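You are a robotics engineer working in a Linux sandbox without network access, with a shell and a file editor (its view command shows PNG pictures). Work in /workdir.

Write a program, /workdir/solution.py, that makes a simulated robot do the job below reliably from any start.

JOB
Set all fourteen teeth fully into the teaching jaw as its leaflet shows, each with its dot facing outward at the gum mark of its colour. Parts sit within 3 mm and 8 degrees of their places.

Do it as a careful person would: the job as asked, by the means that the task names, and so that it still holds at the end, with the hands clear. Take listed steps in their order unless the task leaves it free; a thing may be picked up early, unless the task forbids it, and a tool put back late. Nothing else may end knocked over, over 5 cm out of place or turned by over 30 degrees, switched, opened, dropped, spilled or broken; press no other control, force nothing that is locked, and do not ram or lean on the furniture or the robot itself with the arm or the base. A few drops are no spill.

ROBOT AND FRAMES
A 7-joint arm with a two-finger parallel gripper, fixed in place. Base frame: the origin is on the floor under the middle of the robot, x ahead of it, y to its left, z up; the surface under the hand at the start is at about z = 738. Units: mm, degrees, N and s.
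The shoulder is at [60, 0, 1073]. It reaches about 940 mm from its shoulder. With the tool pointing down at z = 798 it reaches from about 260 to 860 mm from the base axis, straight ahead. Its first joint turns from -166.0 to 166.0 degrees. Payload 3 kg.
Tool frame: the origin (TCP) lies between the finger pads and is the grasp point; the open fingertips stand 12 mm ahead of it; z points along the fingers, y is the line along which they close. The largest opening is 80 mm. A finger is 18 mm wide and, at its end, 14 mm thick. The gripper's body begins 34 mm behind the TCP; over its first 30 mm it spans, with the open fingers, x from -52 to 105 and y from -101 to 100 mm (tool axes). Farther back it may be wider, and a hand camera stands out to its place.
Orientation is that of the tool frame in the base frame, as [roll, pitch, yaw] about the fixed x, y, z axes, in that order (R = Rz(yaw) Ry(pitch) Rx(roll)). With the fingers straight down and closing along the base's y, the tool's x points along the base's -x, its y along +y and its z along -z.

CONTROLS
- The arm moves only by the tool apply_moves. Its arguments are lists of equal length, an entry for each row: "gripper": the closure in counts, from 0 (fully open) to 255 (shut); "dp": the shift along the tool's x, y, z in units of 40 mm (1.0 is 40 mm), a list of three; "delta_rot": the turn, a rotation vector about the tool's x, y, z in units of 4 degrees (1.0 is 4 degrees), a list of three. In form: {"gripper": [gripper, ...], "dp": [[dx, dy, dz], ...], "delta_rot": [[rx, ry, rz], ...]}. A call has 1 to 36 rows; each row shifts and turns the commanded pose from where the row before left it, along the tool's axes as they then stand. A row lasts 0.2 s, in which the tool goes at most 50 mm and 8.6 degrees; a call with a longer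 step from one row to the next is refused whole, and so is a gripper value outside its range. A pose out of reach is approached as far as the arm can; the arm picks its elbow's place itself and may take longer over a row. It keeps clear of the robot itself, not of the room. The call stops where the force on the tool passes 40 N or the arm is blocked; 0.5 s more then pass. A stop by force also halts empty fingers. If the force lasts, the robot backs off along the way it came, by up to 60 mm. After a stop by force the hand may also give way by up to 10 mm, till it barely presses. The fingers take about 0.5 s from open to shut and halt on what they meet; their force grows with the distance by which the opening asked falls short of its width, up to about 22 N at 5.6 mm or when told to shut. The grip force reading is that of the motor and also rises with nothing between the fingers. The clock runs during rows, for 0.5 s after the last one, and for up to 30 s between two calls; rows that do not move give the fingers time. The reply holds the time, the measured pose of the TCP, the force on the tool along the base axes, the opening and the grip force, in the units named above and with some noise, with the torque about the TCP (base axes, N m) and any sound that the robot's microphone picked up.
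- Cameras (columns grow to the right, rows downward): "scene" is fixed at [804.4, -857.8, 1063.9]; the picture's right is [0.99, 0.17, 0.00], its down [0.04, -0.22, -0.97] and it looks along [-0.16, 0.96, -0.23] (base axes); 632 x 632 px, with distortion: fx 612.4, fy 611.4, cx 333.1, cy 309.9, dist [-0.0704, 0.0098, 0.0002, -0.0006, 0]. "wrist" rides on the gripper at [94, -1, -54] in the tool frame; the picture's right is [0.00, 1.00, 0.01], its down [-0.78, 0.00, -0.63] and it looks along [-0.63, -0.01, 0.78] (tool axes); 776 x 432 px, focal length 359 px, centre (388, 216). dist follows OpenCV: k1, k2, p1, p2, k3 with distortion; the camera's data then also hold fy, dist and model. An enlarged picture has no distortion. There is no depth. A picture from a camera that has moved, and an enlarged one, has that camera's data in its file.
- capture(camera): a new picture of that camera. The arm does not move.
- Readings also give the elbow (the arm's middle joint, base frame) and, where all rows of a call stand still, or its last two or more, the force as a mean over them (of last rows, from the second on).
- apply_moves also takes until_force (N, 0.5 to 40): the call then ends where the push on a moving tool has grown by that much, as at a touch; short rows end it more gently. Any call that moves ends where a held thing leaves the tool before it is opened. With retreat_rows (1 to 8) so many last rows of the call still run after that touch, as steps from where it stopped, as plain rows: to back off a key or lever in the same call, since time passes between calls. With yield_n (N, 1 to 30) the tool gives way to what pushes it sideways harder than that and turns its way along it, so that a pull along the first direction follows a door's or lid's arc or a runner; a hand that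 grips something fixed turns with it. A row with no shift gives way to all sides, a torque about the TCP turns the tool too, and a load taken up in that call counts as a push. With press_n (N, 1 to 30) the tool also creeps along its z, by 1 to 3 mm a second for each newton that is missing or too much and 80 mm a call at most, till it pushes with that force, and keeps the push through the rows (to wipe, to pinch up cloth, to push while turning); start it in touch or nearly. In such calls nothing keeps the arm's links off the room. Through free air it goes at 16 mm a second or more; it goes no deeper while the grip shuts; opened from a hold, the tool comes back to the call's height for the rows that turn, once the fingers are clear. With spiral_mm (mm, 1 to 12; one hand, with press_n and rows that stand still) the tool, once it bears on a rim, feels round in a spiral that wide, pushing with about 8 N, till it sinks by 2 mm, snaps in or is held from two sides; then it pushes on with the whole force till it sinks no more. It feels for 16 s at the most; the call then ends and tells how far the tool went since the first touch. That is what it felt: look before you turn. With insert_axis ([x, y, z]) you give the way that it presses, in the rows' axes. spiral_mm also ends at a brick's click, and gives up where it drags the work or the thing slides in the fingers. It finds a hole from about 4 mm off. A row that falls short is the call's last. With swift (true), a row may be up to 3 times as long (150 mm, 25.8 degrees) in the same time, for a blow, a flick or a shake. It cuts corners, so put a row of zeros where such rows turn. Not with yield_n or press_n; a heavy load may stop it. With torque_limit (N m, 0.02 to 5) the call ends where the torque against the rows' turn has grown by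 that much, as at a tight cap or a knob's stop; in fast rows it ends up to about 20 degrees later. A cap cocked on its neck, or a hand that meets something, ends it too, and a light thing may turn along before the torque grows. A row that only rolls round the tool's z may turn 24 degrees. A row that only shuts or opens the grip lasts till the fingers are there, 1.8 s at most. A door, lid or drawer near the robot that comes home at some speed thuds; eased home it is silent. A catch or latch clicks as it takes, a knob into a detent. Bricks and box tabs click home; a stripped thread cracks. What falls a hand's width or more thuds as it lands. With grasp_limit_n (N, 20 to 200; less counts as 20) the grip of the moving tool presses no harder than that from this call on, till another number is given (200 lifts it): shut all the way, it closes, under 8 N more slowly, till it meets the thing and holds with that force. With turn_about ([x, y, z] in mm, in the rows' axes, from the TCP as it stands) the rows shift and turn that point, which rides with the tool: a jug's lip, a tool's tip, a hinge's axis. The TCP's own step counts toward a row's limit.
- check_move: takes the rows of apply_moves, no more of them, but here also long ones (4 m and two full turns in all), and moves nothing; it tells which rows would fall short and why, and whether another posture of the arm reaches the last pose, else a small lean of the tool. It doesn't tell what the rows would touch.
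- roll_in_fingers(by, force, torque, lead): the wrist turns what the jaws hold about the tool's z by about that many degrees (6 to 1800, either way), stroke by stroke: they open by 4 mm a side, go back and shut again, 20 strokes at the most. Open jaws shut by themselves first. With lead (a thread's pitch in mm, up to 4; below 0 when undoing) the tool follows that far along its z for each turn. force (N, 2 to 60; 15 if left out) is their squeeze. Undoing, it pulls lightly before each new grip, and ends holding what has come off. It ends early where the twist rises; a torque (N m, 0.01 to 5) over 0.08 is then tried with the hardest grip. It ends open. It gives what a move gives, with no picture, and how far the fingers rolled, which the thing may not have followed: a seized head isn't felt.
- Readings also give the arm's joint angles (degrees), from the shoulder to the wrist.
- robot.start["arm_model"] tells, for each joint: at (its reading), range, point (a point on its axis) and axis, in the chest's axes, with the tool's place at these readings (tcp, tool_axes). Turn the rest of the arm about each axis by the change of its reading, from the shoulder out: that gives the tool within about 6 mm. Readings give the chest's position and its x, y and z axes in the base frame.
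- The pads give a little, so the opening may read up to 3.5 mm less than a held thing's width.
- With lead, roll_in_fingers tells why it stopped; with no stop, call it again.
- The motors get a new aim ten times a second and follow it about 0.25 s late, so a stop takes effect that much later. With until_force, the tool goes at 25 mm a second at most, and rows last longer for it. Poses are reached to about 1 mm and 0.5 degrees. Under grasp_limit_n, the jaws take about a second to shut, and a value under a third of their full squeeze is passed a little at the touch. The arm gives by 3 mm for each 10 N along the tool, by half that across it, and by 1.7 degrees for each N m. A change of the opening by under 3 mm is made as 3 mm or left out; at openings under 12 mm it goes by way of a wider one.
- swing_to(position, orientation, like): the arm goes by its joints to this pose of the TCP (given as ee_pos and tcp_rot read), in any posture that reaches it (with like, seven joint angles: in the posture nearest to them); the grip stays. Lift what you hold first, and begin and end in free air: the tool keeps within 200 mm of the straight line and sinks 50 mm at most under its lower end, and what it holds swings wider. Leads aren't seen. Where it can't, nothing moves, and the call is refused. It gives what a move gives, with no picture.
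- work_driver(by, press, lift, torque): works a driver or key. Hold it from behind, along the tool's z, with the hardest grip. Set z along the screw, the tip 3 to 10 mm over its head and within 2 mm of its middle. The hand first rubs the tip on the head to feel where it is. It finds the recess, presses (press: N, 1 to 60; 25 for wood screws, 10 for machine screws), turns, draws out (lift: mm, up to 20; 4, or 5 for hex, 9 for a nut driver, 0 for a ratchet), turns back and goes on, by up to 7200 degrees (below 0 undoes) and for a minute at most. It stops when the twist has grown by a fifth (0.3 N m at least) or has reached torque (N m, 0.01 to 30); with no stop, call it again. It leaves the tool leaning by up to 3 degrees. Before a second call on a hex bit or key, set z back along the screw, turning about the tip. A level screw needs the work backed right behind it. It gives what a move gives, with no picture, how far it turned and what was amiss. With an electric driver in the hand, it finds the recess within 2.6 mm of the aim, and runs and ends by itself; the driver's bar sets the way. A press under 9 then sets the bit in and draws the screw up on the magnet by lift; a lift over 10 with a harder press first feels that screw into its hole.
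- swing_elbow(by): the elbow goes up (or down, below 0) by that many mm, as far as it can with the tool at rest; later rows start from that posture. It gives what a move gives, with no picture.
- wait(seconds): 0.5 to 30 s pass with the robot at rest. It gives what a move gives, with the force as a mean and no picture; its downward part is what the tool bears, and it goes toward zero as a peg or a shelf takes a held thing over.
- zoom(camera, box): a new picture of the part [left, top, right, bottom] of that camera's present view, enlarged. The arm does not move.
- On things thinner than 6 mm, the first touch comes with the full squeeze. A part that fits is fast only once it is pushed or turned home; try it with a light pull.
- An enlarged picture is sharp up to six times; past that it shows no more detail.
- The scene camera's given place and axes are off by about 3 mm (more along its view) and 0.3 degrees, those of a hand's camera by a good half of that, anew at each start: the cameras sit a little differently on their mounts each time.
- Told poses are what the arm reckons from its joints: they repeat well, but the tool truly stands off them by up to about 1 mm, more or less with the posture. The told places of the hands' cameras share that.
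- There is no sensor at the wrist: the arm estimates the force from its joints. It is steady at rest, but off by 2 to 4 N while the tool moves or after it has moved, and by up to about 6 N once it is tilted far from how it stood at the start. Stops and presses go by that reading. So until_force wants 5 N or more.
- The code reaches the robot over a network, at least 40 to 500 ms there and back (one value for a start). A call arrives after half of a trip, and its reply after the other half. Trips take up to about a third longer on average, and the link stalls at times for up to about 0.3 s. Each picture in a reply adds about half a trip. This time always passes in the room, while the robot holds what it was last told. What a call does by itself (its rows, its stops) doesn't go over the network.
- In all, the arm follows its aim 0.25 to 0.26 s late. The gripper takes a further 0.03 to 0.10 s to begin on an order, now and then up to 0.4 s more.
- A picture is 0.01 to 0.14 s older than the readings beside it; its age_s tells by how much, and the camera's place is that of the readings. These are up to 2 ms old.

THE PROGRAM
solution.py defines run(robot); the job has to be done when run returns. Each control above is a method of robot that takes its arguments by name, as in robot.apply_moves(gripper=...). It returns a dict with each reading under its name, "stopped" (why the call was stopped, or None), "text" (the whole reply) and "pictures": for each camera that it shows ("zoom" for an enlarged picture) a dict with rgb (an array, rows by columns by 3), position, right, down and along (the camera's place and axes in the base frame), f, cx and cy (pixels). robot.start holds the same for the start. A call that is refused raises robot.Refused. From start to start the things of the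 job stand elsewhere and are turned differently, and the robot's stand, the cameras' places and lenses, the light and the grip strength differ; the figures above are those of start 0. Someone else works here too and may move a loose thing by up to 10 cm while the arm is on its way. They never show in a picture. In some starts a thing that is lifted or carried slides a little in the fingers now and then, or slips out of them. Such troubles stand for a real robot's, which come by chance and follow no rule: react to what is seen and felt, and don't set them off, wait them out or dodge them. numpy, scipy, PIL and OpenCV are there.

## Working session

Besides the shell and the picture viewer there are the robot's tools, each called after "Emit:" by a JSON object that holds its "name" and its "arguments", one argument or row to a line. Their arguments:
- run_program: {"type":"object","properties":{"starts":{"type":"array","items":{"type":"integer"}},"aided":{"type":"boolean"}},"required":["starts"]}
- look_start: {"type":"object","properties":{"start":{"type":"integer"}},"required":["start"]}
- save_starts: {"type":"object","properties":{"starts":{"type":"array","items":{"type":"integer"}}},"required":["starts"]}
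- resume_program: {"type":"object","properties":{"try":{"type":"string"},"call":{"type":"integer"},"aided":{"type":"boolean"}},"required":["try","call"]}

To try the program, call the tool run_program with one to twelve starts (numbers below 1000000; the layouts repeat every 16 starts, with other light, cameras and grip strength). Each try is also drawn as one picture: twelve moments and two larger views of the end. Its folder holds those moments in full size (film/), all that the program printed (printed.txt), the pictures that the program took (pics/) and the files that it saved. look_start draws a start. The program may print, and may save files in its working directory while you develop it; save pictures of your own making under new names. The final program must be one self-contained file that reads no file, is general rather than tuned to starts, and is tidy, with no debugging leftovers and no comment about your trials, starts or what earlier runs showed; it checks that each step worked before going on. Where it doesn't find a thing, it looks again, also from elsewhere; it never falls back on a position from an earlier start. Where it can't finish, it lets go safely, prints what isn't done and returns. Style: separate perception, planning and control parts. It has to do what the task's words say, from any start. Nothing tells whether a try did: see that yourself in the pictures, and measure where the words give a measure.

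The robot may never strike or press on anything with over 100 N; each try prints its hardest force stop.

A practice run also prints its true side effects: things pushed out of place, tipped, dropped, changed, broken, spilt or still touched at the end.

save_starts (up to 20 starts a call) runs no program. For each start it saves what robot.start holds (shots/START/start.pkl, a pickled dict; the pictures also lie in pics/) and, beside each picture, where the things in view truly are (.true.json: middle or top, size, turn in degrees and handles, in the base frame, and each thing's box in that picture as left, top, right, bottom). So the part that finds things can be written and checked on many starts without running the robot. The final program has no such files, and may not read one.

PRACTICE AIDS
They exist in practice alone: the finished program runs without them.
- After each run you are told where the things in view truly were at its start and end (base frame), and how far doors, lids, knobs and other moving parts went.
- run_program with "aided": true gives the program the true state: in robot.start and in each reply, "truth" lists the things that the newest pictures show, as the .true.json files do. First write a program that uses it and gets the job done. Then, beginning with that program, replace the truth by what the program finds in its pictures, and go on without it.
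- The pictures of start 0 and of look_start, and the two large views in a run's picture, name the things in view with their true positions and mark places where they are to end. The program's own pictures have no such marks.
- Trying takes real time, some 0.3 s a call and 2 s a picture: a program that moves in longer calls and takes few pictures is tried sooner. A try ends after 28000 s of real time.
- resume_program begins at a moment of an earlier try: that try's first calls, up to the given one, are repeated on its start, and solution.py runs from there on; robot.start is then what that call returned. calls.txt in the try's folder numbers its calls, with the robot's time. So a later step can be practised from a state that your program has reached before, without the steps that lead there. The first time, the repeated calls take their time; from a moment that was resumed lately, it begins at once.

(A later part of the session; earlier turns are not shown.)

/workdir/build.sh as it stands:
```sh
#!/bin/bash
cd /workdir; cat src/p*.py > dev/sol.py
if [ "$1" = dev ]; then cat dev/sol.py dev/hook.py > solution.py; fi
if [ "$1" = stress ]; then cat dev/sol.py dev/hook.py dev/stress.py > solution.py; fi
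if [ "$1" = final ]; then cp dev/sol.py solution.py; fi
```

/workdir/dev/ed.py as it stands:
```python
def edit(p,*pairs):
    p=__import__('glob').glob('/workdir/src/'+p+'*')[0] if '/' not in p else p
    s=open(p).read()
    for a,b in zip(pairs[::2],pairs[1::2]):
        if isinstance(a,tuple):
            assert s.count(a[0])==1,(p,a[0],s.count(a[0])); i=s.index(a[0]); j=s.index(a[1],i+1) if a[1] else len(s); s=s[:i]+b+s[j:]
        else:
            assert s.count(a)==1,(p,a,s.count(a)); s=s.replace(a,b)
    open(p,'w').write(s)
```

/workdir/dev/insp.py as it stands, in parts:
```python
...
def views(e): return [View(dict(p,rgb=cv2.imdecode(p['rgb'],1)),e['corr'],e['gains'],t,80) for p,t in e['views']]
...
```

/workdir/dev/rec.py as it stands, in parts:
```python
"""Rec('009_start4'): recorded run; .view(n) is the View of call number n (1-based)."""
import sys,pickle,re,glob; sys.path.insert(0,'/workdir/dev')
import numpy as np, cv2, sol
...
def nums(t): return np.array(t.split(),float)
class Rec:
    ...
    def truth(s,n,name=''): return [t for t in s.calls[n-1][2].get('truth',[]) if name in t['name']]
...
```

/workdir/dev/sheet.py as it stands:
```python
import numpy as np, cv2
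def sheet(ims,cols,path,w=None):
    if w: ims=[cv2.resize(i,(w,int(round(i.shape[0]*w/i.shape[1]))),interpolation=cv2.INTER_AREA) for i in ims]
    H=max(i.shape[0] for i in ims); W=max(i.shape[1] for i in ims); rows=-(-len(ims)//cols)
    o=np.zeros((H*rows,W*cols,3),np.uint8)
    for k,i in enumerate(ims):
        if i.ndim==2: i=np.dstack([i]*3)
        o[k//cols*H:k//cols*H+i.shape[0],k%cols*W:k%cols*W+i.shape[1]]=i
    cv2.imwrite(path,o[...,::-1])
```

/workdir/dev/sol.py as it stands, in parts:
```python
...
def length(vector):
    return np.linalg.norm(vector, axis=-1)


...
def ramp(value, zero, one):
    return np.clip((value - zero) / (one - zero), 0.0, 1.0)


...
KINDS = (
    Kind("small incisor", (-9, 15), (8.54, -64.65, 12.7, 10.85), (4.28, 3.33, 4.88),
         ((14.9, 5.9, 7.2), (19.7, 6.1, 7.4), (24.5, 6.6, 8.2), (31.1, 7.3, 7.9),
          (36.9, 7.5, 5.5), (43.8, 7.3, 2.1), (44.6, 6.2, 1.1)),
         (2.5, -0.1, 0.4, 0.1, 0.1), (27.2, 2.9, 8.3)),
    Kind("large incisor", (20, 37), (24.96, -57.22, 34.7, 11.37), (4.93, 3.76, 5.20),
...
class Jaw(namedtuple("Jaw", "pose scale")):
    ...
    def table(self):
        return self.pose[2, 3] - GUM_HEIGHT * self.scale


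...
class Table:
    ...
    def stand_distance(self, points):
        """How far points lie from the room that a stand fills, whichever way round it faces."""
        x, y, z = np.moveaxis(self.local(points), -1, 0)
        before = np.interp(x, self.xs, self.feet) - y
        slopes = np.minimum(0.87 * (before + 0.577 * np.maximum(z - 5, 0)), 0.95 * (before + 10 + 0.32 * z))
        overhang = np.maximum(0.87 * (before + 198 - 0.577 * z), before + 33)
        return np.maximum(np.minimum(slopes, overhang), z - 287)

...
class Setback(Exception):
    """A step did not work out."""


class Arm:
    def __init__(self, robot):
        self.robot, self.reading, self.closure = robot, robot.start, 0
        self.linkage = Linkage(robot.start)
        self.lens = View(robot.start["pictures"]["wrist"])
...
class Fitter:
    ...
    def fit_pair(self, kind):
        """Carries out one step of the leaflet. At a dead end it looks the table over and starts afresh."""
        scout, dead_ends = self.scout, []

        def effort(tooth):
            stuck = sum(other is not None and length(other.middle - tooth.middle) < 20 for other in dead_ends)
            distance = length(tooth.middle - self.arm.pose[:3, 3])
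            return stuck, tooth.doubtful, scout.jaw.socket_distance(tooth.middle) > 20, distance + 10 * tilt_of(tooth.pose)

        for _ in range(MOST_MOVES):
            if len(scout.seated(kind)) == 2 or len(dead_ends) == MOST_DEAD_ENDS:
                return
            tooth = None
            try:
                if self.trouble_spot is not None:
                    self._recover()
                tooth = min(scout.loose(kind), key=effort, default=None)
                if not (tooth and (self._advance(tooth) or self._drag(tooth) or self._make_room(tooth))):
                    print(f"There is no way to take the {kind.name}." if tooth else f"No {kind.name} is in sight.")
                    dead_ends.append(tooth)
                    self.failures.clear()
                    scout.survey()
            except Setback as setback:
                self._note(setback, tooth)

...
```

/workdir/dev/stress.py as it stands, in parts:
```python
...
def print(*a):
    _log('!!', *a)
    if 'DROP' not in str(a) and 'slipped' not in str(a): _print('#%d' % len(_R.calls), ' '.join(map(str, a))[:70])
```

```bash
cd /workdir && export OMP_NUM_THREADS=1 && cat > /tmp/t.py <<'EOF'
import sys; sys.path.insert(0,'/workdir/dev')
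from rec import *
from sol import *
F=[];T=[]
for d in sorted(glob.glob('runs/017_*/log.txt')):
    r=Rec(d.split('/')[1]); tb=r.table()
    for m in re.finditer(r'#(\d+) find_teeth ([a-z ]+) (\[.*)',r.log):
        tr=[t['centre'] for t in r.truth(max(p for p in r.pics if p<=int(m[1])),' tooth')]
        for e in re.finditer(r'\[(.*?)\] t(\d+) s\S+ c\S+ p(\S+)',m[3]):
            p=nums(e[1]); real=min([length(p-c) for c in tr]+[99])<25
            (T if real else F).append((tb.stand_distance(p),float(e[3]),[k.name for k in KINDS].index(m[2])))
F=np.array(F);T=np.array(T); np.set_printoptions(precision=2)
G=F[F[:,1]<.2]
print(len(G),np.percentile(G[:,0],[5,25,50,75,90,95]),np.percentile(G[:,1],[50,90,99]),np.bincount(G[:,2].astype(int))); print(G[G[:,1]>-.04])
print(len(T),np.sort(T[:,0])[:10])
EOF
python /tmp/t.py
```

```text
140 [-10.75  -4.87   2.41  12.89  27.22  38.21] [-0.1  -0.03  0.04] [ 13   4   3   0   0   0 120]
[[ 30.23  -0.02   6.  ]
 [  2.14  -0.     6.  ]
 [ -5.23   0.05   1.  ]
 [ -5.92   0.02   6.  ]
 [ 31.55  -0.03   6.  ]
 [214.    -0.02   6.  ]
 [ -5.27  -0.03   6.  ]
 [ 22.96  -0.03   6.  ]
 [ -6.     0.03   6.  ]
 [ 12.85   0.02   6.  ]
 [ 12.57   0.01   6.  ]
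 [ 15.98  -0.02   6.  ]
 [ 15.42  -0.     6.  ]
 [  6.87   0.01   6.  ]
 [ 14.     0.05   6.  ]
 [  5.83   0.03   6.  ]]
1158 [11.34 16.31 19.09 19.72 28.32 30.68 31.19 31.19 31.19 31.19]
```

```bash
cd /workdir && export OMP_NUM_THREADS=1 && python - <<'EOF'
import sys; sys.path.insert(0,'dev')
from ed import edit
edit('p9','''        if merit < -0.04 or any(''','''        least = 0.2 * ramp(self.table.stand_distance(tooth.middle), 35, 10) - 0.04
        if merit < least or any(''',
'''        """Looks at a tooth from several sides till its pose is certain, and returns the views."""''',
'''        """Looks at a tooth from several sides till its pose is certain, and returns the views.

        Near a stand it has to show more clearly, since the leaflet's print can pass for a tooth."""''')
EOF
./build.sh; (timeout 570 python dev/t_sim.py job 0 2 3 7 10 15 > /tmp/a.txt 2>&1 & timeout 570 python dev/t_case.py 017_start3016:390 017_start3008:461 017_start3008:587 017_start3008:638 017_start3021:278 017_start3012:198 017_start3020:2002 016_start2008:310 016_start2009:635 016_start2015:208 016_start2015:674 > /tmp/b.txt 2>&1; wait); grep -v "^   .* t0 h" /tmp/a.txt | cut -c1-130; cut -c1-130 /tmp/b.txt
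```

```text
start 0 [] swings 33 dev 9.7 q [ -93.  -35.  -51.   57.  -51.   -1. -201.] [121.  70. 154. 169.  57.  92.  96.] 32s
    small incisor [289. 320.] t82 h23 phi4 p+10 o+7 (13) -> [343. 232.] t85 p+9 (14) 12s
    small incisor [359. 249.] t85 h28 phi85 p-25 o+14 (4) -> [639.   1.] t0 p+60 (3) 3s
    large incisor [259. 348.] t84 h36 phi89 p-20 o+14 (26) -> [684.  93.] t0 p+64 (3) 2s
start 2 [] swings 37 dev 9.7 q [   7.   -1.  -59.   56.  -41.    5. -181.] [145.  67.  58. 159.  80.  77.  92.] 17s
    large incisor [-40. 453.] t84 h28 phi39 p-14 o+14 (12) -> [702. 389.] t85 p-14 (37) 3s
    large incisor [679. 397.] t85 h35 phi39 p-20 o+14 (10) -> [679. 397.] t0 p+65 (10) 1s
start 3 [] swings 30 dev 9.9 q [ -36.    6.  -58.   55.  -50.   10. -194.] [101.  66.  55. 151.  73.  90. 103.] 14s
    large premolar [313. 400.] t81 h28 phi79 p+5 o+17 (15) -> [516. 159.] t85 p+9 (40) 2s
    large premolar [521. 135.] t85 h28 phi79 p-25 o+14 (19) -> [521. 135.] t0 p+60 (10) 1s
start 7 [] swings 22 dev 9.9 q [ -36.    4.  -65.   49.  -49.   14. -186.] [ 95.  79.  57. 156.  59.  62.  89.] 18s
start 10 [] swings 31 dev 9.9 q [ -58.   -6.  -44.   44.  -55.   10. -183.] [ 73.  88.  70. 165. 106.  99. 103.] 31s
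    large incisor [941. -65.] t86 h17 phi31 p+39 o+41 (6) -> [ 700. -135.] t85 p+40 (14) 15s
    large incisor [ 694. -110.] t85 h32 phi31 p-20 o+14 (10) -> [ 694. -110.] t0 p+65 (8) 1s
    large premolar [626. -30.] t82 h28 phi81 p-25 o+14 (19) -> [654. -81.] t0 p+57 (14) 1s
    small molar [730. 107.] t44 h27 phi49 p+5 o+16 (17) -> [ 669. -100.] t0 p+48 (23) 0s
start 15 [] swings 23 dev 10.7 q [ -46.   -5.  -53.   56.  -53.   -4. -197.] [ 81.  68.  71. 165.  57.  70.  86.] 13s
    large premolar [466. 330.] t55 h32 phi9 p+0 o+14 (21) -> [731. 162.] t0 p+55 (12) 0s
017_start3016:390
    4
    large incisor [531. 245.] t88 NONE 25s
    DRAG [ 0. 16.] pitch 40
    large incisor [531. 261.] t88 h23 phi72 p+0 o+7 (10) -> [314. 348.] t85 p+0 (25) 17s
017_start3008:461
    3
    large incisor [540. 168.] t86 h23 phi0 p-8 o+7 (7) -> [674. 113.] t85 p-7 (20) 30s
    large incisor [684.  93.] t85 h36 phi89 p-20 o+14 (4) -> [684.  93.] t0 p+65 (2) 2s
017_start3008:587
    4
    large incisor [712. 181.] t85 NONE 10s
    DRAG [-20. -20.] pitch -25
    large incisor [692. 161.] t85 h23 phi8 p-5 o+14 (13) -> [673. 113.] t85 p-4 (17) 2s
017_start3008:638
    4
    large incisor [663. 142.] t86 NONE 7s
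    DRAG [ 14. -24.] pitch 0
    large incisor [677. 117.] t86 h28 phi80 p+0 o+14 (17) -> [577.  18.] t85 p+0 (14) 9s
017_start3021:278
    3
    small incisor [422. 480.] t85 h14 phi84 p+0 o+29 (5) -> [384. 437.] t85 p+0 (14) 12s
    small incisor [362. 439.] t85 h32 phi84 p-25 o+7 (3) -> [310. 453.] t0 p+60 (10) 2s
017_start3012:198
    3
    small incisor [298. 524.] t86 h24 phi84 p+0 o+35 (13) -> [668. 208.] t85 p+0 (5) 126s
    small incisor [649. 225.] t85 h35 phi84 p-14 o+14 (5) -> [832. -35.] t0 p+70 (6) 2s
017_start3020:2002
    3
    large incisor [690. 330.] t85 h23 phi8 p-10 o+14 (14) -> [737.  18.] t85 p-9 (40) 2s
    large incisor [742.  -7.] t85 h32 phi81 p-25 o+14 (19) -> [742.  -7.] t0 p+60 (13) 1s
016_start2008:310
    3
    small incisor [366. 383.] t85 h32 phi81 p+0 o+7 (41) -> [351. 324.] t85 p+0 (35) 8s
    small incisor [374. 317.] t85 h36 phi81 p-14 o+14 (4) -> [374. 317.] t0 p+70 (4) 2s
016_start2009:635
    4
    large incisor [578. 142.] t87 NONE 28s
    DRAG [ -7. -27.] pitch -0
    large incisor [570. 115.] t87 h24 phi72 p-5 o+7 (18) -> [570.   4.] t85 p-2 (35) 9s
016_start2015:208
    4
    small incisor [543. 253.] t87 NONE 22s
    DRAG [35. 20.] pitch 0
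    small incisor [578. 273.] t87 h28 phi69 p+5 o+7 (23) -> [658. -58.] t85 p+2 (17) 6s
016_start2015:674
    3
    large incisor [694. 137.] t85 h28 phi80 p+0 o+14 (30) -> [755. 170.] t85 p+0 (17) 9s
    large incisor [731. 163.] t85 h35 phi80 p-20 o+14 (7) -> [731. 163.] t0 p+65 (3) 1s
```

View /workdir/runs/017_start3013/film.png

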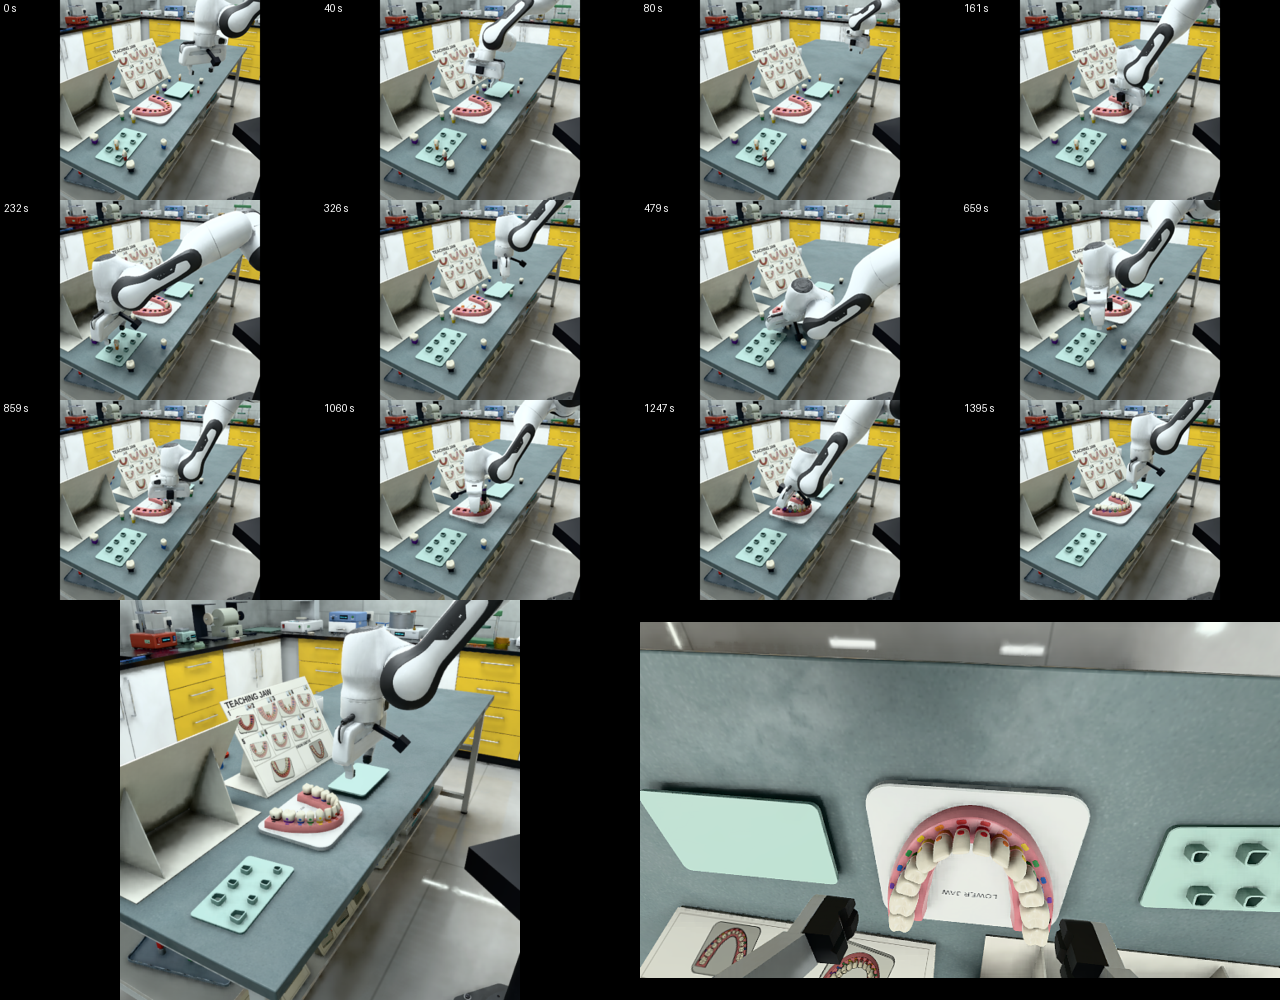

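```bash
cd /workdir && cat src/p0* src/p3* src/p5*
```

```text
"""Sets the fourteen teeth into the teaching jaw, in the order of its leaflet.

Shapes      what the teeth, the jaw and the hand look like
Perception  finds the jaw, the leaflet stands, the racks and each tooth's pose in the pictures
Planning    reach, clearance, and the choice of grasps, regrasps and viewpoints
Control     moves the arm, picks, inserts, checks each step and recovers

Lengths are in mm, angles in degrees, poses are 4x4 matrices in the base frame.
"""
import heapq
import itertools
from collections import namedtuple
from functools import cached_property

import cv2
import numpy as np
from scipy import ndimage
from scipy.optimize import least_squares
from scipy.spatial import cKDTree
from scipy.spatial.transform import Rotation

# =============================================================================================
# Geometry
# =============================================================================================

UP = np.array([0.0, 0.0, 1.0])


def make_pose(position=(0, 0, 0), axes=np.eye(3)):
    pose = np.eye(4)
    pose[:3, :3], pose[:3, 3] = axes, position
    return pose


def inverse(pose):
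    return make_pose(-pose[:3, 3] @ pose[:3, :3], pose[:3, :3].T)


def apply(pose, points):
    return np.asarray(points, float) @ pose[:3, :3].T + pose[:3, 3]


def shifted(pose, by):
    return make_pose(pose[:3, 3] + by, pose[:3, :3])


def turn(vector):
    """The rotation matrix of a rotation vector in degrees."""
    return cv2.Rodrigues(np.radians(np.asarray(vector, float)))[0]


def turn_vector(axes):
    return Rotation.from_matrix(axes).as_rotvec(degrees=True)


def turned(pose, axes, pivot):
    return make_pose(pivot + axes @ (pose[:3, 3] - pivot), axes @ pose[:3, :3])


def even_steps(start, goal, shift, angle, least=1):
    """Poses that lead straight from a start to a goal, in steps no longer than given."""
    way, swing = goal[:3, 3] - start[:3, 3], turn_vector(start[:3, :3].T @ goal[:3, :3])
    count = int(np.ceil(max(length(way) / shift, length(swing) / angle, least)))
    return [make_pose(start[:3, 3] + t * way, start[:3, :3] @ turn(t * swing)) for t in np.arange(1, count + 1) / count]


def length(vector):
    return np.linalg.norm(vector, axis=-1)


def unit(vector):
    return vector / np.maximum(length(vector), 1e-9)[..., None]


def angle_between(a, b):
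    return np.degrees(np.arctan2(length(np.cross(a, b)), np.dot(a, b)))


def least_turn(a, b):
    """The least rotation that takes direction a to direction b."""
    axis = np.cross(a, b)
    if length(axis) < 1e-9:
        axis = np.cross(a, [0.8, 0.6, 0.0])
    return turn(unit(axis) * angle_between(a, b))


def bearing(vector):
    return np.degrees(np.arctan2(vector[1], vector[0]))


def towards(angle):
    return np.array([np.cos(np.radians(angle)), np.sin(np.radians(angle)), 0.0])


def wrap(angle):
    return (angle + 180.0) % 360.0 - 180.0


def tilt_of(pose):
    return angle_between(pose[:3, 2], UP)


def ramp(value, zero, one):
    return np.clip((value - zero) / (one - zero), 0.0, 1.0)


def corners(low, high):
    return np.array(list(itertools.product(*zip(low, high))), float)


# =============================================================================================
# Perception: the jaw, and the hand camera's calibration
# =============================================================================================

GUM_COLOUR = np.array([215, 135, 150])
MARK_COLOURS = dict(zip(KINDS, np.array([(195, 62, 70), (222, 128, 78), (230, 192, 85), (88, 162, 105),
                                         (78, 116, 195), (148, 94, 190), (75, 74, 80)])))

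Sighting = namedtuple("Sighting", "view marks pixels")


def plane_grid(frame, xs, ys):
    x, y = np.meshgrid(xs, ys)
    return apply(frame, np.stack([x, y, np.zeros_like(x)], -1))


def pink_places(view, level):
    """Places within the arm's reach at which a picture shows something pink, the largest first."""
    found = blobs(cv2.morphologyEx(view.pink, cv2.MORPH_CLOSE, np.ones((7, 7))) > 0.4, 60)
    places = [view.on_level(pixel, level) for pixel, _ in sorted(found, key=lambda blob: -blob[1])]
    return [place for place in places if 300 < length(place[:2]) < 950]


def guess_jaws(view, level, scales):
    """Yields jaws that explain the largest patches of pink in a picture, each to a few mm."""
    cell, half = 3.0, 50
    xs = np.arange(-480, 481, cell)
    grid = plane_grid(make_pose(view.on_level(view.size / 2, level)), xs, xs)
    pink = sample(view.pink, view.project(grid))
    pink = cv2.GaussianBlur(cv2.morphologyEx(pink, cv2.MORPH_CLOSE, np.ones((9, 9))), (0, 0), 1.0)
    density, pink = cv2.blur(pink, (60, 60), borderType=cv2.BORDER_CONSTANT), np.pad(pink, half)
    sections = gum_sections()
    for _ in range(4):
        row, column = np.unravel_index(density.argmax(), density.shape)
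        density[length(grid - grid[row, column]) < 150] = 0
        rows, columns = (slice(max(at - 30, 0), at + 31 + 2 * half) for at in (row, column))
        # The gum's flank shows as a second band, shifted toward the eye.
        flank = (view.eye - grid[row, column]) * (GUM_HEIGHT - PLATE_HEIGHT) / (view.eye[2] - level + GUM_HEIGHT)
        best, jaw = 0.45, None
        for scale, yaw in itertools.product(scales, range(0, 360, 3)):
            band = np.zeros((2 * half + 1,) * 2, np.float32)
            edges = sections @ turn(UP * yaw).T * scale
            ring = np.vstack([edges[:, 0], edges[::-1, 1]])
            for shift in (0, flank * scale):
                cv2.fillPoly(band, [np.round(((ring + shift)[:, :2] / cell + half) * 8).astype(np.int32)], 1.0, shift=3)
            _, match, _, (u, v) = cv2.minMaxLoc(cv2.matchTemplate(pink[rows, columns], band, cv2.TM_CCOEFF_NORMED))
            if match > best:
                best, jaw = match, Jaw(make_pose(grid[rows.start + v, columns.start + u], turn(UP * yaw)), scale)
        if jaw:
            yield jaw


def find_marks(view, jaw, reach, hidden):
    """The gum marks that show within reach (mm) of where the jaw would have them."""
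    cell = 0.2
    half = np.array(MARK_HALF) * jaw.scale
    columns, rows = np.round((half + 1.0) / cell).astype(int)
    x, y = np.meshgrid(np.arange(-columns, columns + 1) * cell, np.arange(-rows, rows + 1) * cell)
    beyond = np.hypot(np.maximum(np.abs(x) - half[0] + 2, 0), np.maximum(np.abs(y) - half[1] + 2, 0)) - 2
    slack = int(reach / cell)
    xs, ys = (np.arange(-n - slack, n + slack + 1) * cell for n in (columns, rows))
    marks, pixels = [], []
    for index, (kind, side) in enumerate(ARCH):
        frame = make_pose(jaw.place(MARKS[index]), jaw.socket(kind, side)[:3, :3])
        if sample(hidden, view.project(plane_grid(frame, x[0, ::4], y[::4, 0])), 1).any():
            continue
        soft = 0.15 + 1.2 / view.pixels_per_mm(frame[:3, 3])
        patch = sample(view.rgb, view.project(plane_grid(frame, xs, ys))) @ unit(MARK_COLOURS[kind] - GUM_COLOUR)
        match = cv2.matchTemplate(np.float32(patch - patch.mean()), np.float32(ramp(beyond, soft, -soft)),
                                  cv2.TM_CCOEFF_NORMED)
        _, best, _, (u, v) = cv2.minMaxLoc(match)
        if best > 0.8 and 0 < u < 2 * slack and 0 < v < 2 * slack:
            fine = [0.5 * (c - a) / max(2 * b - a - c, 1e-6) for a, b, c in (match[v, u - 1:u + 2], match[v - 1:v + 2, u])]
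            marks.append(index)
            pixels.append(view.project(apply(frame, np.r_[(np.add((u, v), fine) - slack) * cell, 0])))
    return Sighting(view, np.array(marks, int), np.reshape(pixels, (-1, 2)))


def align(source, target, stretch):
    """The turn, scale and shift in the plane that take source points to target points."""
    a, b = (p[:, 0] + 1j * p[:, 1] for p in (source, target))
    factor = np.vdot(a - a.mean(), b - b.mean()) / np.vdot(a - a.mean(), a - a.mean())
    factor = factor if stretch else factor / abs(factor)
    return factor, b.mean() - factor * a.mean()


def track_jaw(view, jaw, reach, hidden, least=4, stretch=False):
    """The jaw as the gum marks of one picture place it, with those marks; (None, None) if too few agree."""
    seen = find_marks(view, jaw, reach, hidden)
    if len(seen.marks) < least:
        return None, None
    level = jaw.pose[2, 3]
    model, found = MARKS[seen.marks] * jaw.scale, view.on_level(seen.pixels, level)

    def fitted(chosen):
        factor, shift = align(model[chosen], found[chosen], stretch)
        return Jaw(make_pose((shift.real, shift.imag, level), turn(UP * np.angle(factor, deg=True))),
                   jaw.scale * abs(factor))

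    tolerance = 0.6 + 0.8 / view.pixels_per_mm(found.mean(0))
    agreeing = max((length(fitted(list(pair)).place(MARKS[seen.marks]) - found) < tolerance
                    for pair in itertools.combinations(range(len(found)), 2)), key=np.sum)
    if agreeing.sum() < least:
        return None, None
    return fitted(agreeing), Sighting(view, seen.marks[agreeing], seen.pixels[agreeing])


def detect_jaw(view, level, scale=None):
    """Finds the jaw anywhere in a picture, taking the gum's top to be at the given level."""
    for jaw in guess_jaws(view, level, [scale] if scale else np.arange(0.9, 1.3, 0.06)):
        for reach, least in ((8, 4), (3, 6)):
            jaw = jaw and track_jaw(view, jaw, reach, view.fingers, least, stretch=scale is None)[0]
        if jaw:
            return jaw
    return None


def calibrate(sightings, jaw):
    """The jaw and the error of the camera's mount that fit all sightings, and the misfit in pixels."""
    told = [camera_pose(seen.view.picture) for seen in sightings]

    def unpack(x):
        return Jaw(make_pose(x[:3], turn(UP * x[3])), x[4] / 100), make_pose(x[5:8], turn(x[8:11]))

    def misses(x):
        trial, correction = unpack(x)
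        gaps = []
        for seen, pose, wobble in zip(sightings, told, x[11:].reshape(-1, 3)):
            local = apply(inverse(pose @ correction), trial.place(MARKS[seen.marks]) + wobble)
            gaps.append(seen.view.centre + seen.view.f * local[:, :2] / local[:, 2:] - seen.pixels)
        return np.concatenate(gaps).ravel()

    first = np.r_[jaw.pose[:3, 3], bearing(jaw.pose[:3, 0]), 100 * jaw.scale, np.zeros(6 + 3 * len(told))]
    x = least_squares(lambda x: np.r_[misses(x) / 0.25, x[5:8] / 2.5, x[8:11] / 0.2, x[11:] / 0.3], first).x
    return *unpack(x), np.sqrt(np.mean(misses(x) ** 2))


def white_gains(views, jaw):
    """Channel gains that make the jaw's white plate grey. Where it glares, the fringes of its lettering serve."""
    patch = plane_grid(np.eye(4), np.arange(-25, 25, 0.5), np.arange(-10, 90, 0.5))
    points = jaw.place(patch - UP * (GUM_HEIGHT - PLATE_HEIGHT))
    colours = np.vstack([sample(view.picture["rgb"], view.project(points)).reshape(-1, 3) for view in views])
    colours = colours[(colours.min(1) > 80) & (colours.max(1) < 246)].astype(float)
    if len(colours) < 50:
        return np.ones(3)
    white = np.median(colours / colours.mean(1, keepdims=True), 0)
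    return white.mean() / white


# =============================================================================================
# Perception: the table, the leaflet stands behind the work, and the racks
# =============================================================================================

MAP_CELL = 2.0
RACK_HALF = (100.5, 58.0)
RACK_CUPS = np.array([(x, -30.0, 0) for x in (-75, -25, 25, 75)] + [(x, 30.0, 0) for x in (-50, 0, 50)])
RACK_CUP_RADIUS = 12.5

Rack = namedtuple("Rack", "pose overturned")


def chroma(rgb):
    return np.log((rgb[..., ::2] + 5) / (rgb[..., 1:2] + 5))


def mosaic(views, images, grid):
    """The mean of per-view images over the points of a grid; nearer views count more."""
    total, weights = 0.0, 1e-9
    for view, image in zip(views, images):
        pixels = view.project(grid)
        weight = (sample(view.fingers, pixels, 1) == 0) * (view.depth(grid) > 50) * (400 / length(grid - view.eye)) ** 3
        total = total + np.atleast_3d(sample(image, pixels)) * weight[..., None]
        weights = weights + weight[..., None]
    return np.float32(total / weights)


def surfaces(views, jaw):
    """For each view, three maps: bare table, cream card and mint-green rack."""
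    xs = np.arange(-330, 331, 6.0)
    around = plane_grid(make_pose([*jaw.pose[:2, 3], jaw.table]), xs, xs)
    samples = [sample(view.rgb * (1 - view.fingers[..., None]), view.project(around)).reshape(-1, 3) for view in views]
    samples = [colours[colours.min(1) > 35] for colours in samples]
    colours = np.vstack(samples)
    cool = colours[chroma(colours)[:, 0] < -0.03]
    tint = np.median(chroma(cool[cool[:, 1] <= np.percentile(cool[:, 1], 70)]), 0)
    maps = []
    for view, colours in zip(views, samples):
        alike = colours[length(chroma(colours) - tint) < 0.07]
        smooth = cv2.GaussianBlur(view.rgb, (0, 0), 1.0)
        shade, hue = smooth[..., 1] / np.median((alike if len(alike) > 50 else cool)[:, 1]), chroma(smooth)
        rack = (shade > 1.35) & (hue[..., 0] < -0.07) & (hue[..., 1] < 0.06)
        bare = (length(hue - tint) < np.clip(0.6 * length(tint), 0.06, 0.1)) & (shade > 0.35) & (shade < 1.7) & ~rack
        card = (shade > 1.05) & (np.abs(hue[..., 0] - 0.03) < 0.08) & (np.abs(hue[..., 1] + 0.05) < 0.14) & ~bare
        maps.append(np.dstack([bare, card, rack]).astype(np.float32))
    return maps


def table_frame(views, maps, jaw):
    """The table's long edges are the direction along which its outline is sharpest."""
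    origin, xs = np.r_[jaw.pose[:2, 3], jaw.table], np.arange(-520, 521, 4.0)
    grid = plane_grid(make_pose(origin), xs, xs)
    points = (grid - origin)[(mosaic(views, maps, grid)[..., 0] > 0.5) & (length(grid - origin) < 520)]
    points = points + np.random.default_rng(0).uniform(-2, 2, points.shape)

    def sharpness(angle):
        profile = np.histogram(points @ towards(angle), np.arange(-520, 521, 4))[0].astype(float)
        return np.sum(ndimage.gaussian_filter1d(profile, 1.5, order=1) ** 2)

    return make_pose(origin, turn(UP * (max(bearing(origin) + np.arange(-50, 51), key=sharpness) - 90)))


class Table:
    """The work strip. Its frame lies under the jaw, with x along the table and y toward the stands."""

    def __init__(self, views, jaw):
        self.z, self.scale = jaw.table, jaw.scale
        maps = surfaces(views, jaw)
        self.frame = table_frame(views, maps, jaw)
        self.xs, self.ys = np.arange(-640, 641, MAP_CELL), np.arange(-340, 341, MAP_CELL)
        self.grid = plane_grid(self.frame, self.xs, self.ys)
        bare, card, _ = cv2.split(mosaic(views, maps, self.grid))
        on_plate = (np.abs(apply(inverse(jaw.pose), self.grid)[..., :2]) < np.multiply(PLATE_HALF, jaw.scale) + 4).all(-1)
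        self.feet = self._find_feet(bare, card * ~on_plate)
        self.top = self._find_top((bare > 0.5) & (self.ys[:, None] < self.feet))
        self.racks = self._find_racks(views, maps)
        self.to_edge = ndimage.distance_transform_edt(self.top) * MAP_CELL

    def _find_feet(self, bare, card):
        """For each x, the y at which the bare table gives way to the card of a stand."""
        _, pieces, stats, _ = cv2.connectedComponentsWithStats(np.uint8(card > 0.25))
        card = card * (stats[:, cv2.CC_STAT_WIDTH] * MAP_CELL > 150)[pieces]
        bare, card = (ndimage.uniform_filter(a, (4, 9)) for a in (bare, card))
        beyond = np.roll(ndimage.uniform_filter1d(card, 20, axis=0), -12, 0)
        onset = (np.roll(card, -3, 0) - np.roll(card, 3, 0)) * (0.15 + np.roll(bare, 5, 0)) * beyond
        onset[self.ys < 60] = 0
        found = onset.max(0) > 0.15
        if found.sum() < 60:
            return np.full(len(self.xs), self.ys[-1])
        feet = ndimage.median_filter(self.ys[onset.argmax(0)][found], 51, mode="mirror") - 3.0
        return ndimage.minimum_filter1d(np.interp(self.xs, self.xs[found], feet), 15)

    def _find_top(self, bare):
        """The table's top: the hull of the bare parts, continued under the stands."""
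        pieces, count = ndimage.label(ndimage.binary_opening(bare, np.ones((7, 7))))
        sizes = ndimage.sum(bare, pieces, np.arange(count + 1)) * (np.arange(count + 1) > 0)
        rows, columns = np.nonzero((sizes > 0.1 * sizes.max())[pieces])
        widths = np.bincount(rows, minlength=len(self.ys))
        front = np.argmax(widths > 0.45 * widths.max())
        depths = np.bincount(columns[rows >= front], minlength=len(self.xs))
        left, right = np.nonzero(depths > 25)[0][[0, -1]]
        top = np.zeros(bare.shape, bool)
        top[front:, max(left, 1):min(right, len(self.xs) - 1)] = True
        return top

    def _find_racks(self, views, maps):
        mint = mosaic(views, maps, self.grid + UP * RACK_PLATE * self.scale)[..., 2]
        filled = cv2.morphologyEx(np.float32((mint > 0.5) & self.top), cv2.MORPH_CLOSE, np.ones((21, 21)))
        half = int(62 * self.scale)
        rectangle = corners((-RACK_HALF[0], -RACK_HALF[1], 0), (*RACK_HALF, 0)) * self.scale / MAP_CELL
        racks = []
        for _ in range(2):
            best, pose = 0.5, None
            for yaw in range(0, 180, 2):
                template = np.zeros((2 * half + 1,) * 2, np.float32)
                fill_hull(template, (rectangle @ turn(UP * yaw).T)[:, :2] + half, 1.0)
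                _, match, _, (u, v) = cv2.minMaxLoc(cv2.matchTemplate(filled, template / template.sum(), cv2.TM_CCORR))
                if match > best:
                    best, pose = match, make_pose(self.grid[v + half, u + half], self.frame[:3, :3] @ turn(UP * yaw))
            if pose is None:
                break
            local = apply(inverse(pose), self.grid) / self.scale
            filled[(np.abs(local[..., :2]) < np.add(RACK_HALF, 8)).all(-1)] = 0
            # The cups show as dark spots on the plate; an overturned rack shows none.
            plain = [np.mean([mint[length(local - way * cup) < 11].mean() for cup in RACK_CUPS]) for way in (1, -1)]
            racks.append(Rack(pose @ make_pose(axes=turn(UP * 180 * np.argmin(plain))), min(plain) > 0.8))
        return racks

    def local(self, points):
        return apply(inverse(self.frame), points)

    def edge_distance(self, points):
        """How far points lie inside the table's edges."""
        cells = np.round((self.local(points)[..., :2] - (self.xs[0], self.ys[0])) / MAP_CELL).astype(int)
        return self.to_edge[np.clip(cells[..., 1], 0, len(self.ys) - 1), np.clip(cells[..., 0], 0, len(self.xs) - 1)]

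    def stand_distance(self, points):
        """How far points lie from the room that a stand fills, whichever way round it faces."""
        x, y, z = np.moveaxis(self.local(points), -1, 0)
        before = np.interp(x, self.xs, self.feet) - y
        slopes = np.minimum(0.87 * (before + 0.577 * np.maximum(z - 5, 0)), 0.95 * (before + 10 + 0.32 * z))
        overhang = np.maximum(0.87 * (before + 198 - 0.577 * z), before + 33)
        return np.maximum(np.minimum(slopes, overhang), z - 287)

    def in_sight(self, eye, point):
        return self.stand_distance(np.linspace(point, eye, 12)[3:]).min() > 0

    def in_strip(self, point):
        return self.edge_distance(point) > 0 and self.stand_distance(np.r_[point[:2], self.z]) > -50

    def middle_line(self, x):
        front = self.ys[self.top.any(1).argmax()]
        return apply(self.frame, (x, 0.56 * front + 0.44 * np.median(self.feet), 0))
```

```bash
cd /workdir && export OMP_NUM_THREADS=1 && python - <<'EOF'
import sys; sys.path.insert(0,'dev')
from ed import edit
edit('p9','''    """A step did not work out."""

''','''    """A step did not work out."""


# A fit that breaks down on a picture counts like any other step that did not work out.
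SETBACKS = (Setback, ValueError, IndexError, cv2.error)

''')
p='src/p9_control.py'; s=open(p).read(); print(s.count('except Setback as')); open(p,'w').write(s.replace('except Setback as','except SETBACKS as'))
EOF
./build.sh; cat > dev/unused.py <<'EOF'
import ast,re
s=open('dev/sol.py').read(); t=ast.parse(s)
loads=[n.id for n in ast.walk(t) if isinstance(n,ast.Name) and isinstance(n.ctx,ast.Load)]+[n.attr for n in ast.walk(t) if isinstance(n,ast.Attribute) and isinstance(n.ctx,ast.Load)]
for n in ast.walk(t):
    if isinstance(n,(ast.FunctionDef,ast.ClassDef)) and n.name not in loads and n.name not in('__init__','run'): print('unused def',n.name)
    if isinstance(n,ast.Attribute) and isinstance(n.ctx,ast.Store) and n.attr not in loads: print('unused attr',n.attr)
    if isinstance(n,ast.FunctionDef):
        l={m.id for m in ast.walk(n) if isinstance(m,ast.Name) and isinstance(m.ctx,ast.Load)}
        for v in {m.id for m in ast.walk(n) if isinstance(m,ast.Name) and isinstance(m.ctx,ast.Store)}|{a.arg for a in n.args.args}:
            if v not in l and v!='_': print('unused local',n.name,v)
for n in t.body:
    if isinstance(n,ast.Assign):
        for m in ast.walk(n):
            if isinstance(m,ast.Name) and isinstance(m.ctx,ast.Store) and m.id not in loads and m.id!='_': print('unused global',m.id)
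L=s.split('\n'); print(len(L),'lines; >120:',sum(len(l)>120 for l in L),'max',max(map(len,L)))
for i,l in enumerate(L):
    if len(l)>120: print(i+1,l)
EOF
python dev/unused.py; python -m pyflakes --version; python -m black --version; python -m pycodestyle --version
```

```text
3
2249 lines; >120: 49 max 140
251     return np.array([apply(socket_pose(kind, side), [(x, way * (kind.socket[3] + GUM_RIM + grown), 0) for way in (-1, 1)])
394             self._paints[kind.name] = ramp(astray, 5, 0) * ramp(saturation, 0.42, 0.6) * ramp(value / self.exposure, 16, 30)
470             fine = [0.5 * (c - a) / max(2 * b - a - c, 1e-6) for a, b, c in (match[v, u - 1:u + 2], match[v - 1:v + 2, u])]
694 AXIS_GUESSES = [turn(UP * heading) @ turn((0, tilt, 0)) for tilt, count in ((0, 1), (25, 8), (55, 14), (85, 16), (180, 1))
699     """The likeliest poses of a tooth whose middle is within reach of a point, and the likeliest that lie flat on the floor."""
700     patches = [Patch(view, shape.kind, near, 0.6 * shape.height + reach, 1.0, mask) for view, mask in zip(views, hidden)]
735     offset, weight, visible = find_edges(view, shape.kind, line, view.project(apply(pose, line.points)), 3 * width, hidden)
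877         on_plate = (np.abs(apply(inverse(jaw.pose), self.grid)[..., :2]) < np.multiply(PLATE_HALF, jaw.scale) + 4).all(-1)
1036              for point, area in paint_spots(view, shape, covered(view, fixed), table.z + 12) + strays_on_gum(view, jaw, seated)
1048                           if not tooth.side and tooth.kind is not shape.kind and 17 < length((tooth.middle - place)[:2]) < 100]
1061     return any(length(seen[:3, 3] - pose[:3, 3]) < 3 and presence(judge(shape, seen, [view], [hidden])) > -0.1 for seen in poses)
1068         pose = refine(shape, rolled(guess, angle), [view], [hidden], (1.5, 1, 0.7, 0.5, 0.5), TWISTED, guess[:3, :3], 0.3, top)
1080     for swing, (x, z) in itertools.product(np.vstack([np.zeros(3), 20 * np.eye(3), -20 * np.eye(3)]), ((0, 0), (4, 4), (-4, -4))):
1252                        for share, depth, step in ((0.4, 0, 90), (1, 0, 30), (1, 6, 45)) for angle in range(0, 360, step)])
1263         self.slabs = [(shifted(jaw.pose, -UP * GUM_HEIGHT * scale), np.multiply(PLATE_HALF, scale), PLATE_HEIGHT * scale)]
1265             self.slabs.append((rack.pose, np.multiply(RACK_HALF, scale), scale * (RACK_HEIGHT if rack.overturned else RACK_PLATE)))
1272         heights = [height * (np.abs((points - pose[:3, 3]) @ pose[:3, :2]) < half).all(-1) for pose, half, height in self.slabs]
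1297         return (np.min([things, balls[:, 2] - self.floor(balls), self.table.stand_distance(balls) + 8], 0) - FOREARM_RADII).min()
1360         while height > room.table.z + LEVELS[0] + 5 and room.passable(shifted(pose, UP * (height - 10 - pose[2, 3])), gap, load, 16):
1400     for swing, slope, lean, skew in itertools.product(range(-160, 181, 20), (47, 36, 58, 24), (0, 18, 34), (0, 25, -25)):
1448 STYLES = ((range(-50, 51, 5), (0,), (0,)), (range(-48, 49, 12), (0, -9, 9, -18, 18), (0, 5)), ((0, -8, 8), (0,), (8, 10, 12)))
1488                 heights = ((0, 28), (2, 31), (10, 34)) if pose[2, 2] > 0.8 else ((0, 28), (4, 24), (6, 32), (20, 17), (30, 9))
1537         return self.room.cost(seat @ inverse(grasp.held), grasp.width + RELEASE, snug=True) + 4 * toward_teeth + 6 * across_jaw
1548                 yield grasp, iter([(self.room.jaw.seat(self.shape.kind, side), side) for cost, side in sides if cost < np.inf])
1579         choices = [np.eye(3)] if upright else [least_turn(axes[:, 2], unit(way * (1, 1, 0)) + 0.08 * UP) @ axes for way in ways]
1582         rooms = [min((apply(tool, HAND_POINTS)[:, 2] - HAND_RADII).min(), 15 * apply(tool, tips)[:, 2].min()) for tool in tools]
1588         options = [(cost, (yaw, self._resting(turn(UP * yaw) @ axes, spot))) for cost, spot in self._spots for yaw in range(0, 360, 20)]
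1596                 cost += min(self.room.cost(make_pose(goal[:3, 3] + UP * 31 * self.shape.scale, down(bearing(way * goal[:3, 0]))),
1628             return min(things.query(moved[:, :2])[0].min(), table.stand_distance(moved).min() / 2, table.edge_distance(moved).min() / 3)
1633             if min(course) > min(course[0], 4) - 1 and course[-1] > course[0] + 3 and course[2] > min(course[0] + 0.5, 2):
1641         for cost, section in ((0, shape.root.points * (1, 1, 0) + UP * 7), (25, shape.points * (1, 1, 0) + UP * 29 * shape.scale)):
1653         options = [(cost + more, (tool, shift)) for (cost, tool), (more, shift) in itertools.product(presses, self._escapes(pose))]
1654         return (drag for _, drag in cheapest(options, lambda drag: max(self.room.cost(shifted(drag[0], drag[1] * t), 0) for t in (0.5, 1))))
1680         return make_pose(self.reading["ee_pos"], Rotation.from_euler("xyz", self.reading["tcp_rot"], degrees=True).as_matrix())
1749         """Takes out the elbow's sideways drift, which builds up as the hand turns to and fro, as far as the robot will."""
1770         return self.view_of(self._call(self.robot.zoom, camera="wrist", box=box)["pictures"]["zoom"], self.pose, self.gap)
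1886         views += [self._look_from_above(apply(frame, (x, -110, 0)), front, self.jaw.table) for x in (170, 380, -170, -380)]
1898         found = [Tooth(shape, pose, merit < 0.12) for merit, shape, pose in sorted(fits, key=lambda fit: -fit[0]) if merit > least]
1918         stations = [(point, along + 180 + swing) for point in points] + [(point, along - swing) for point in points[::-1]]
1927         views = [self.look_over(np.r_[point[:2], self.table.z + 20], self.front + swing) for swing in (-80, -25, 30, 85)]
1940             return abs(wrap(heading - facing)) + turning / 4 + sum(5 * max(70 - abs(wrap(heading - other)), 0) for other in taken)
1952                 fits = locate_among(tooth.shape, tooth.middle, 27 if tooth.doubtful else 15, views, self.things_around(tooth), self.jaw)
2014         """A way to above a tool pose at a tooth; None if there is none, or if the fingertips have failed at these two places."""
2017         return self.scout.way_to(hover_over(self.scout.room(), tool, max(tooth.points[:, 2].max() + 27 - tool[2, 3], 25)))
2055         """Brings the held tooth to a pose, sees how it sits in the fingers, and returns the tool's pose in its frame."""
2059         tooth.pose = fit_held(tooth.shape, guess, arm.look(apply(guess, UP * tooth.shape.root_length), 30), scout.room().teeth, trust)
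2148                 if not arm.slide(shifted(tool, UP * 4), until_force=8) or not arm.slide(shifted(tool, -UP * 7), 1.5, until_force=6):
2192             return stuck, tooth.doubtful, scout.jaw.socket_distance(tooth.middle) > 20, distance + 10 * tilt_of(tooth.pose)
2248     print(f"Not done; not in the jaw: {', '.join(scout.missing())}." if scout.missing() else "All fourteen teeth are home.")
python3.13: No module named pyflakes
python3.13: No module named black
python3.13: No module named pycodestyle
```

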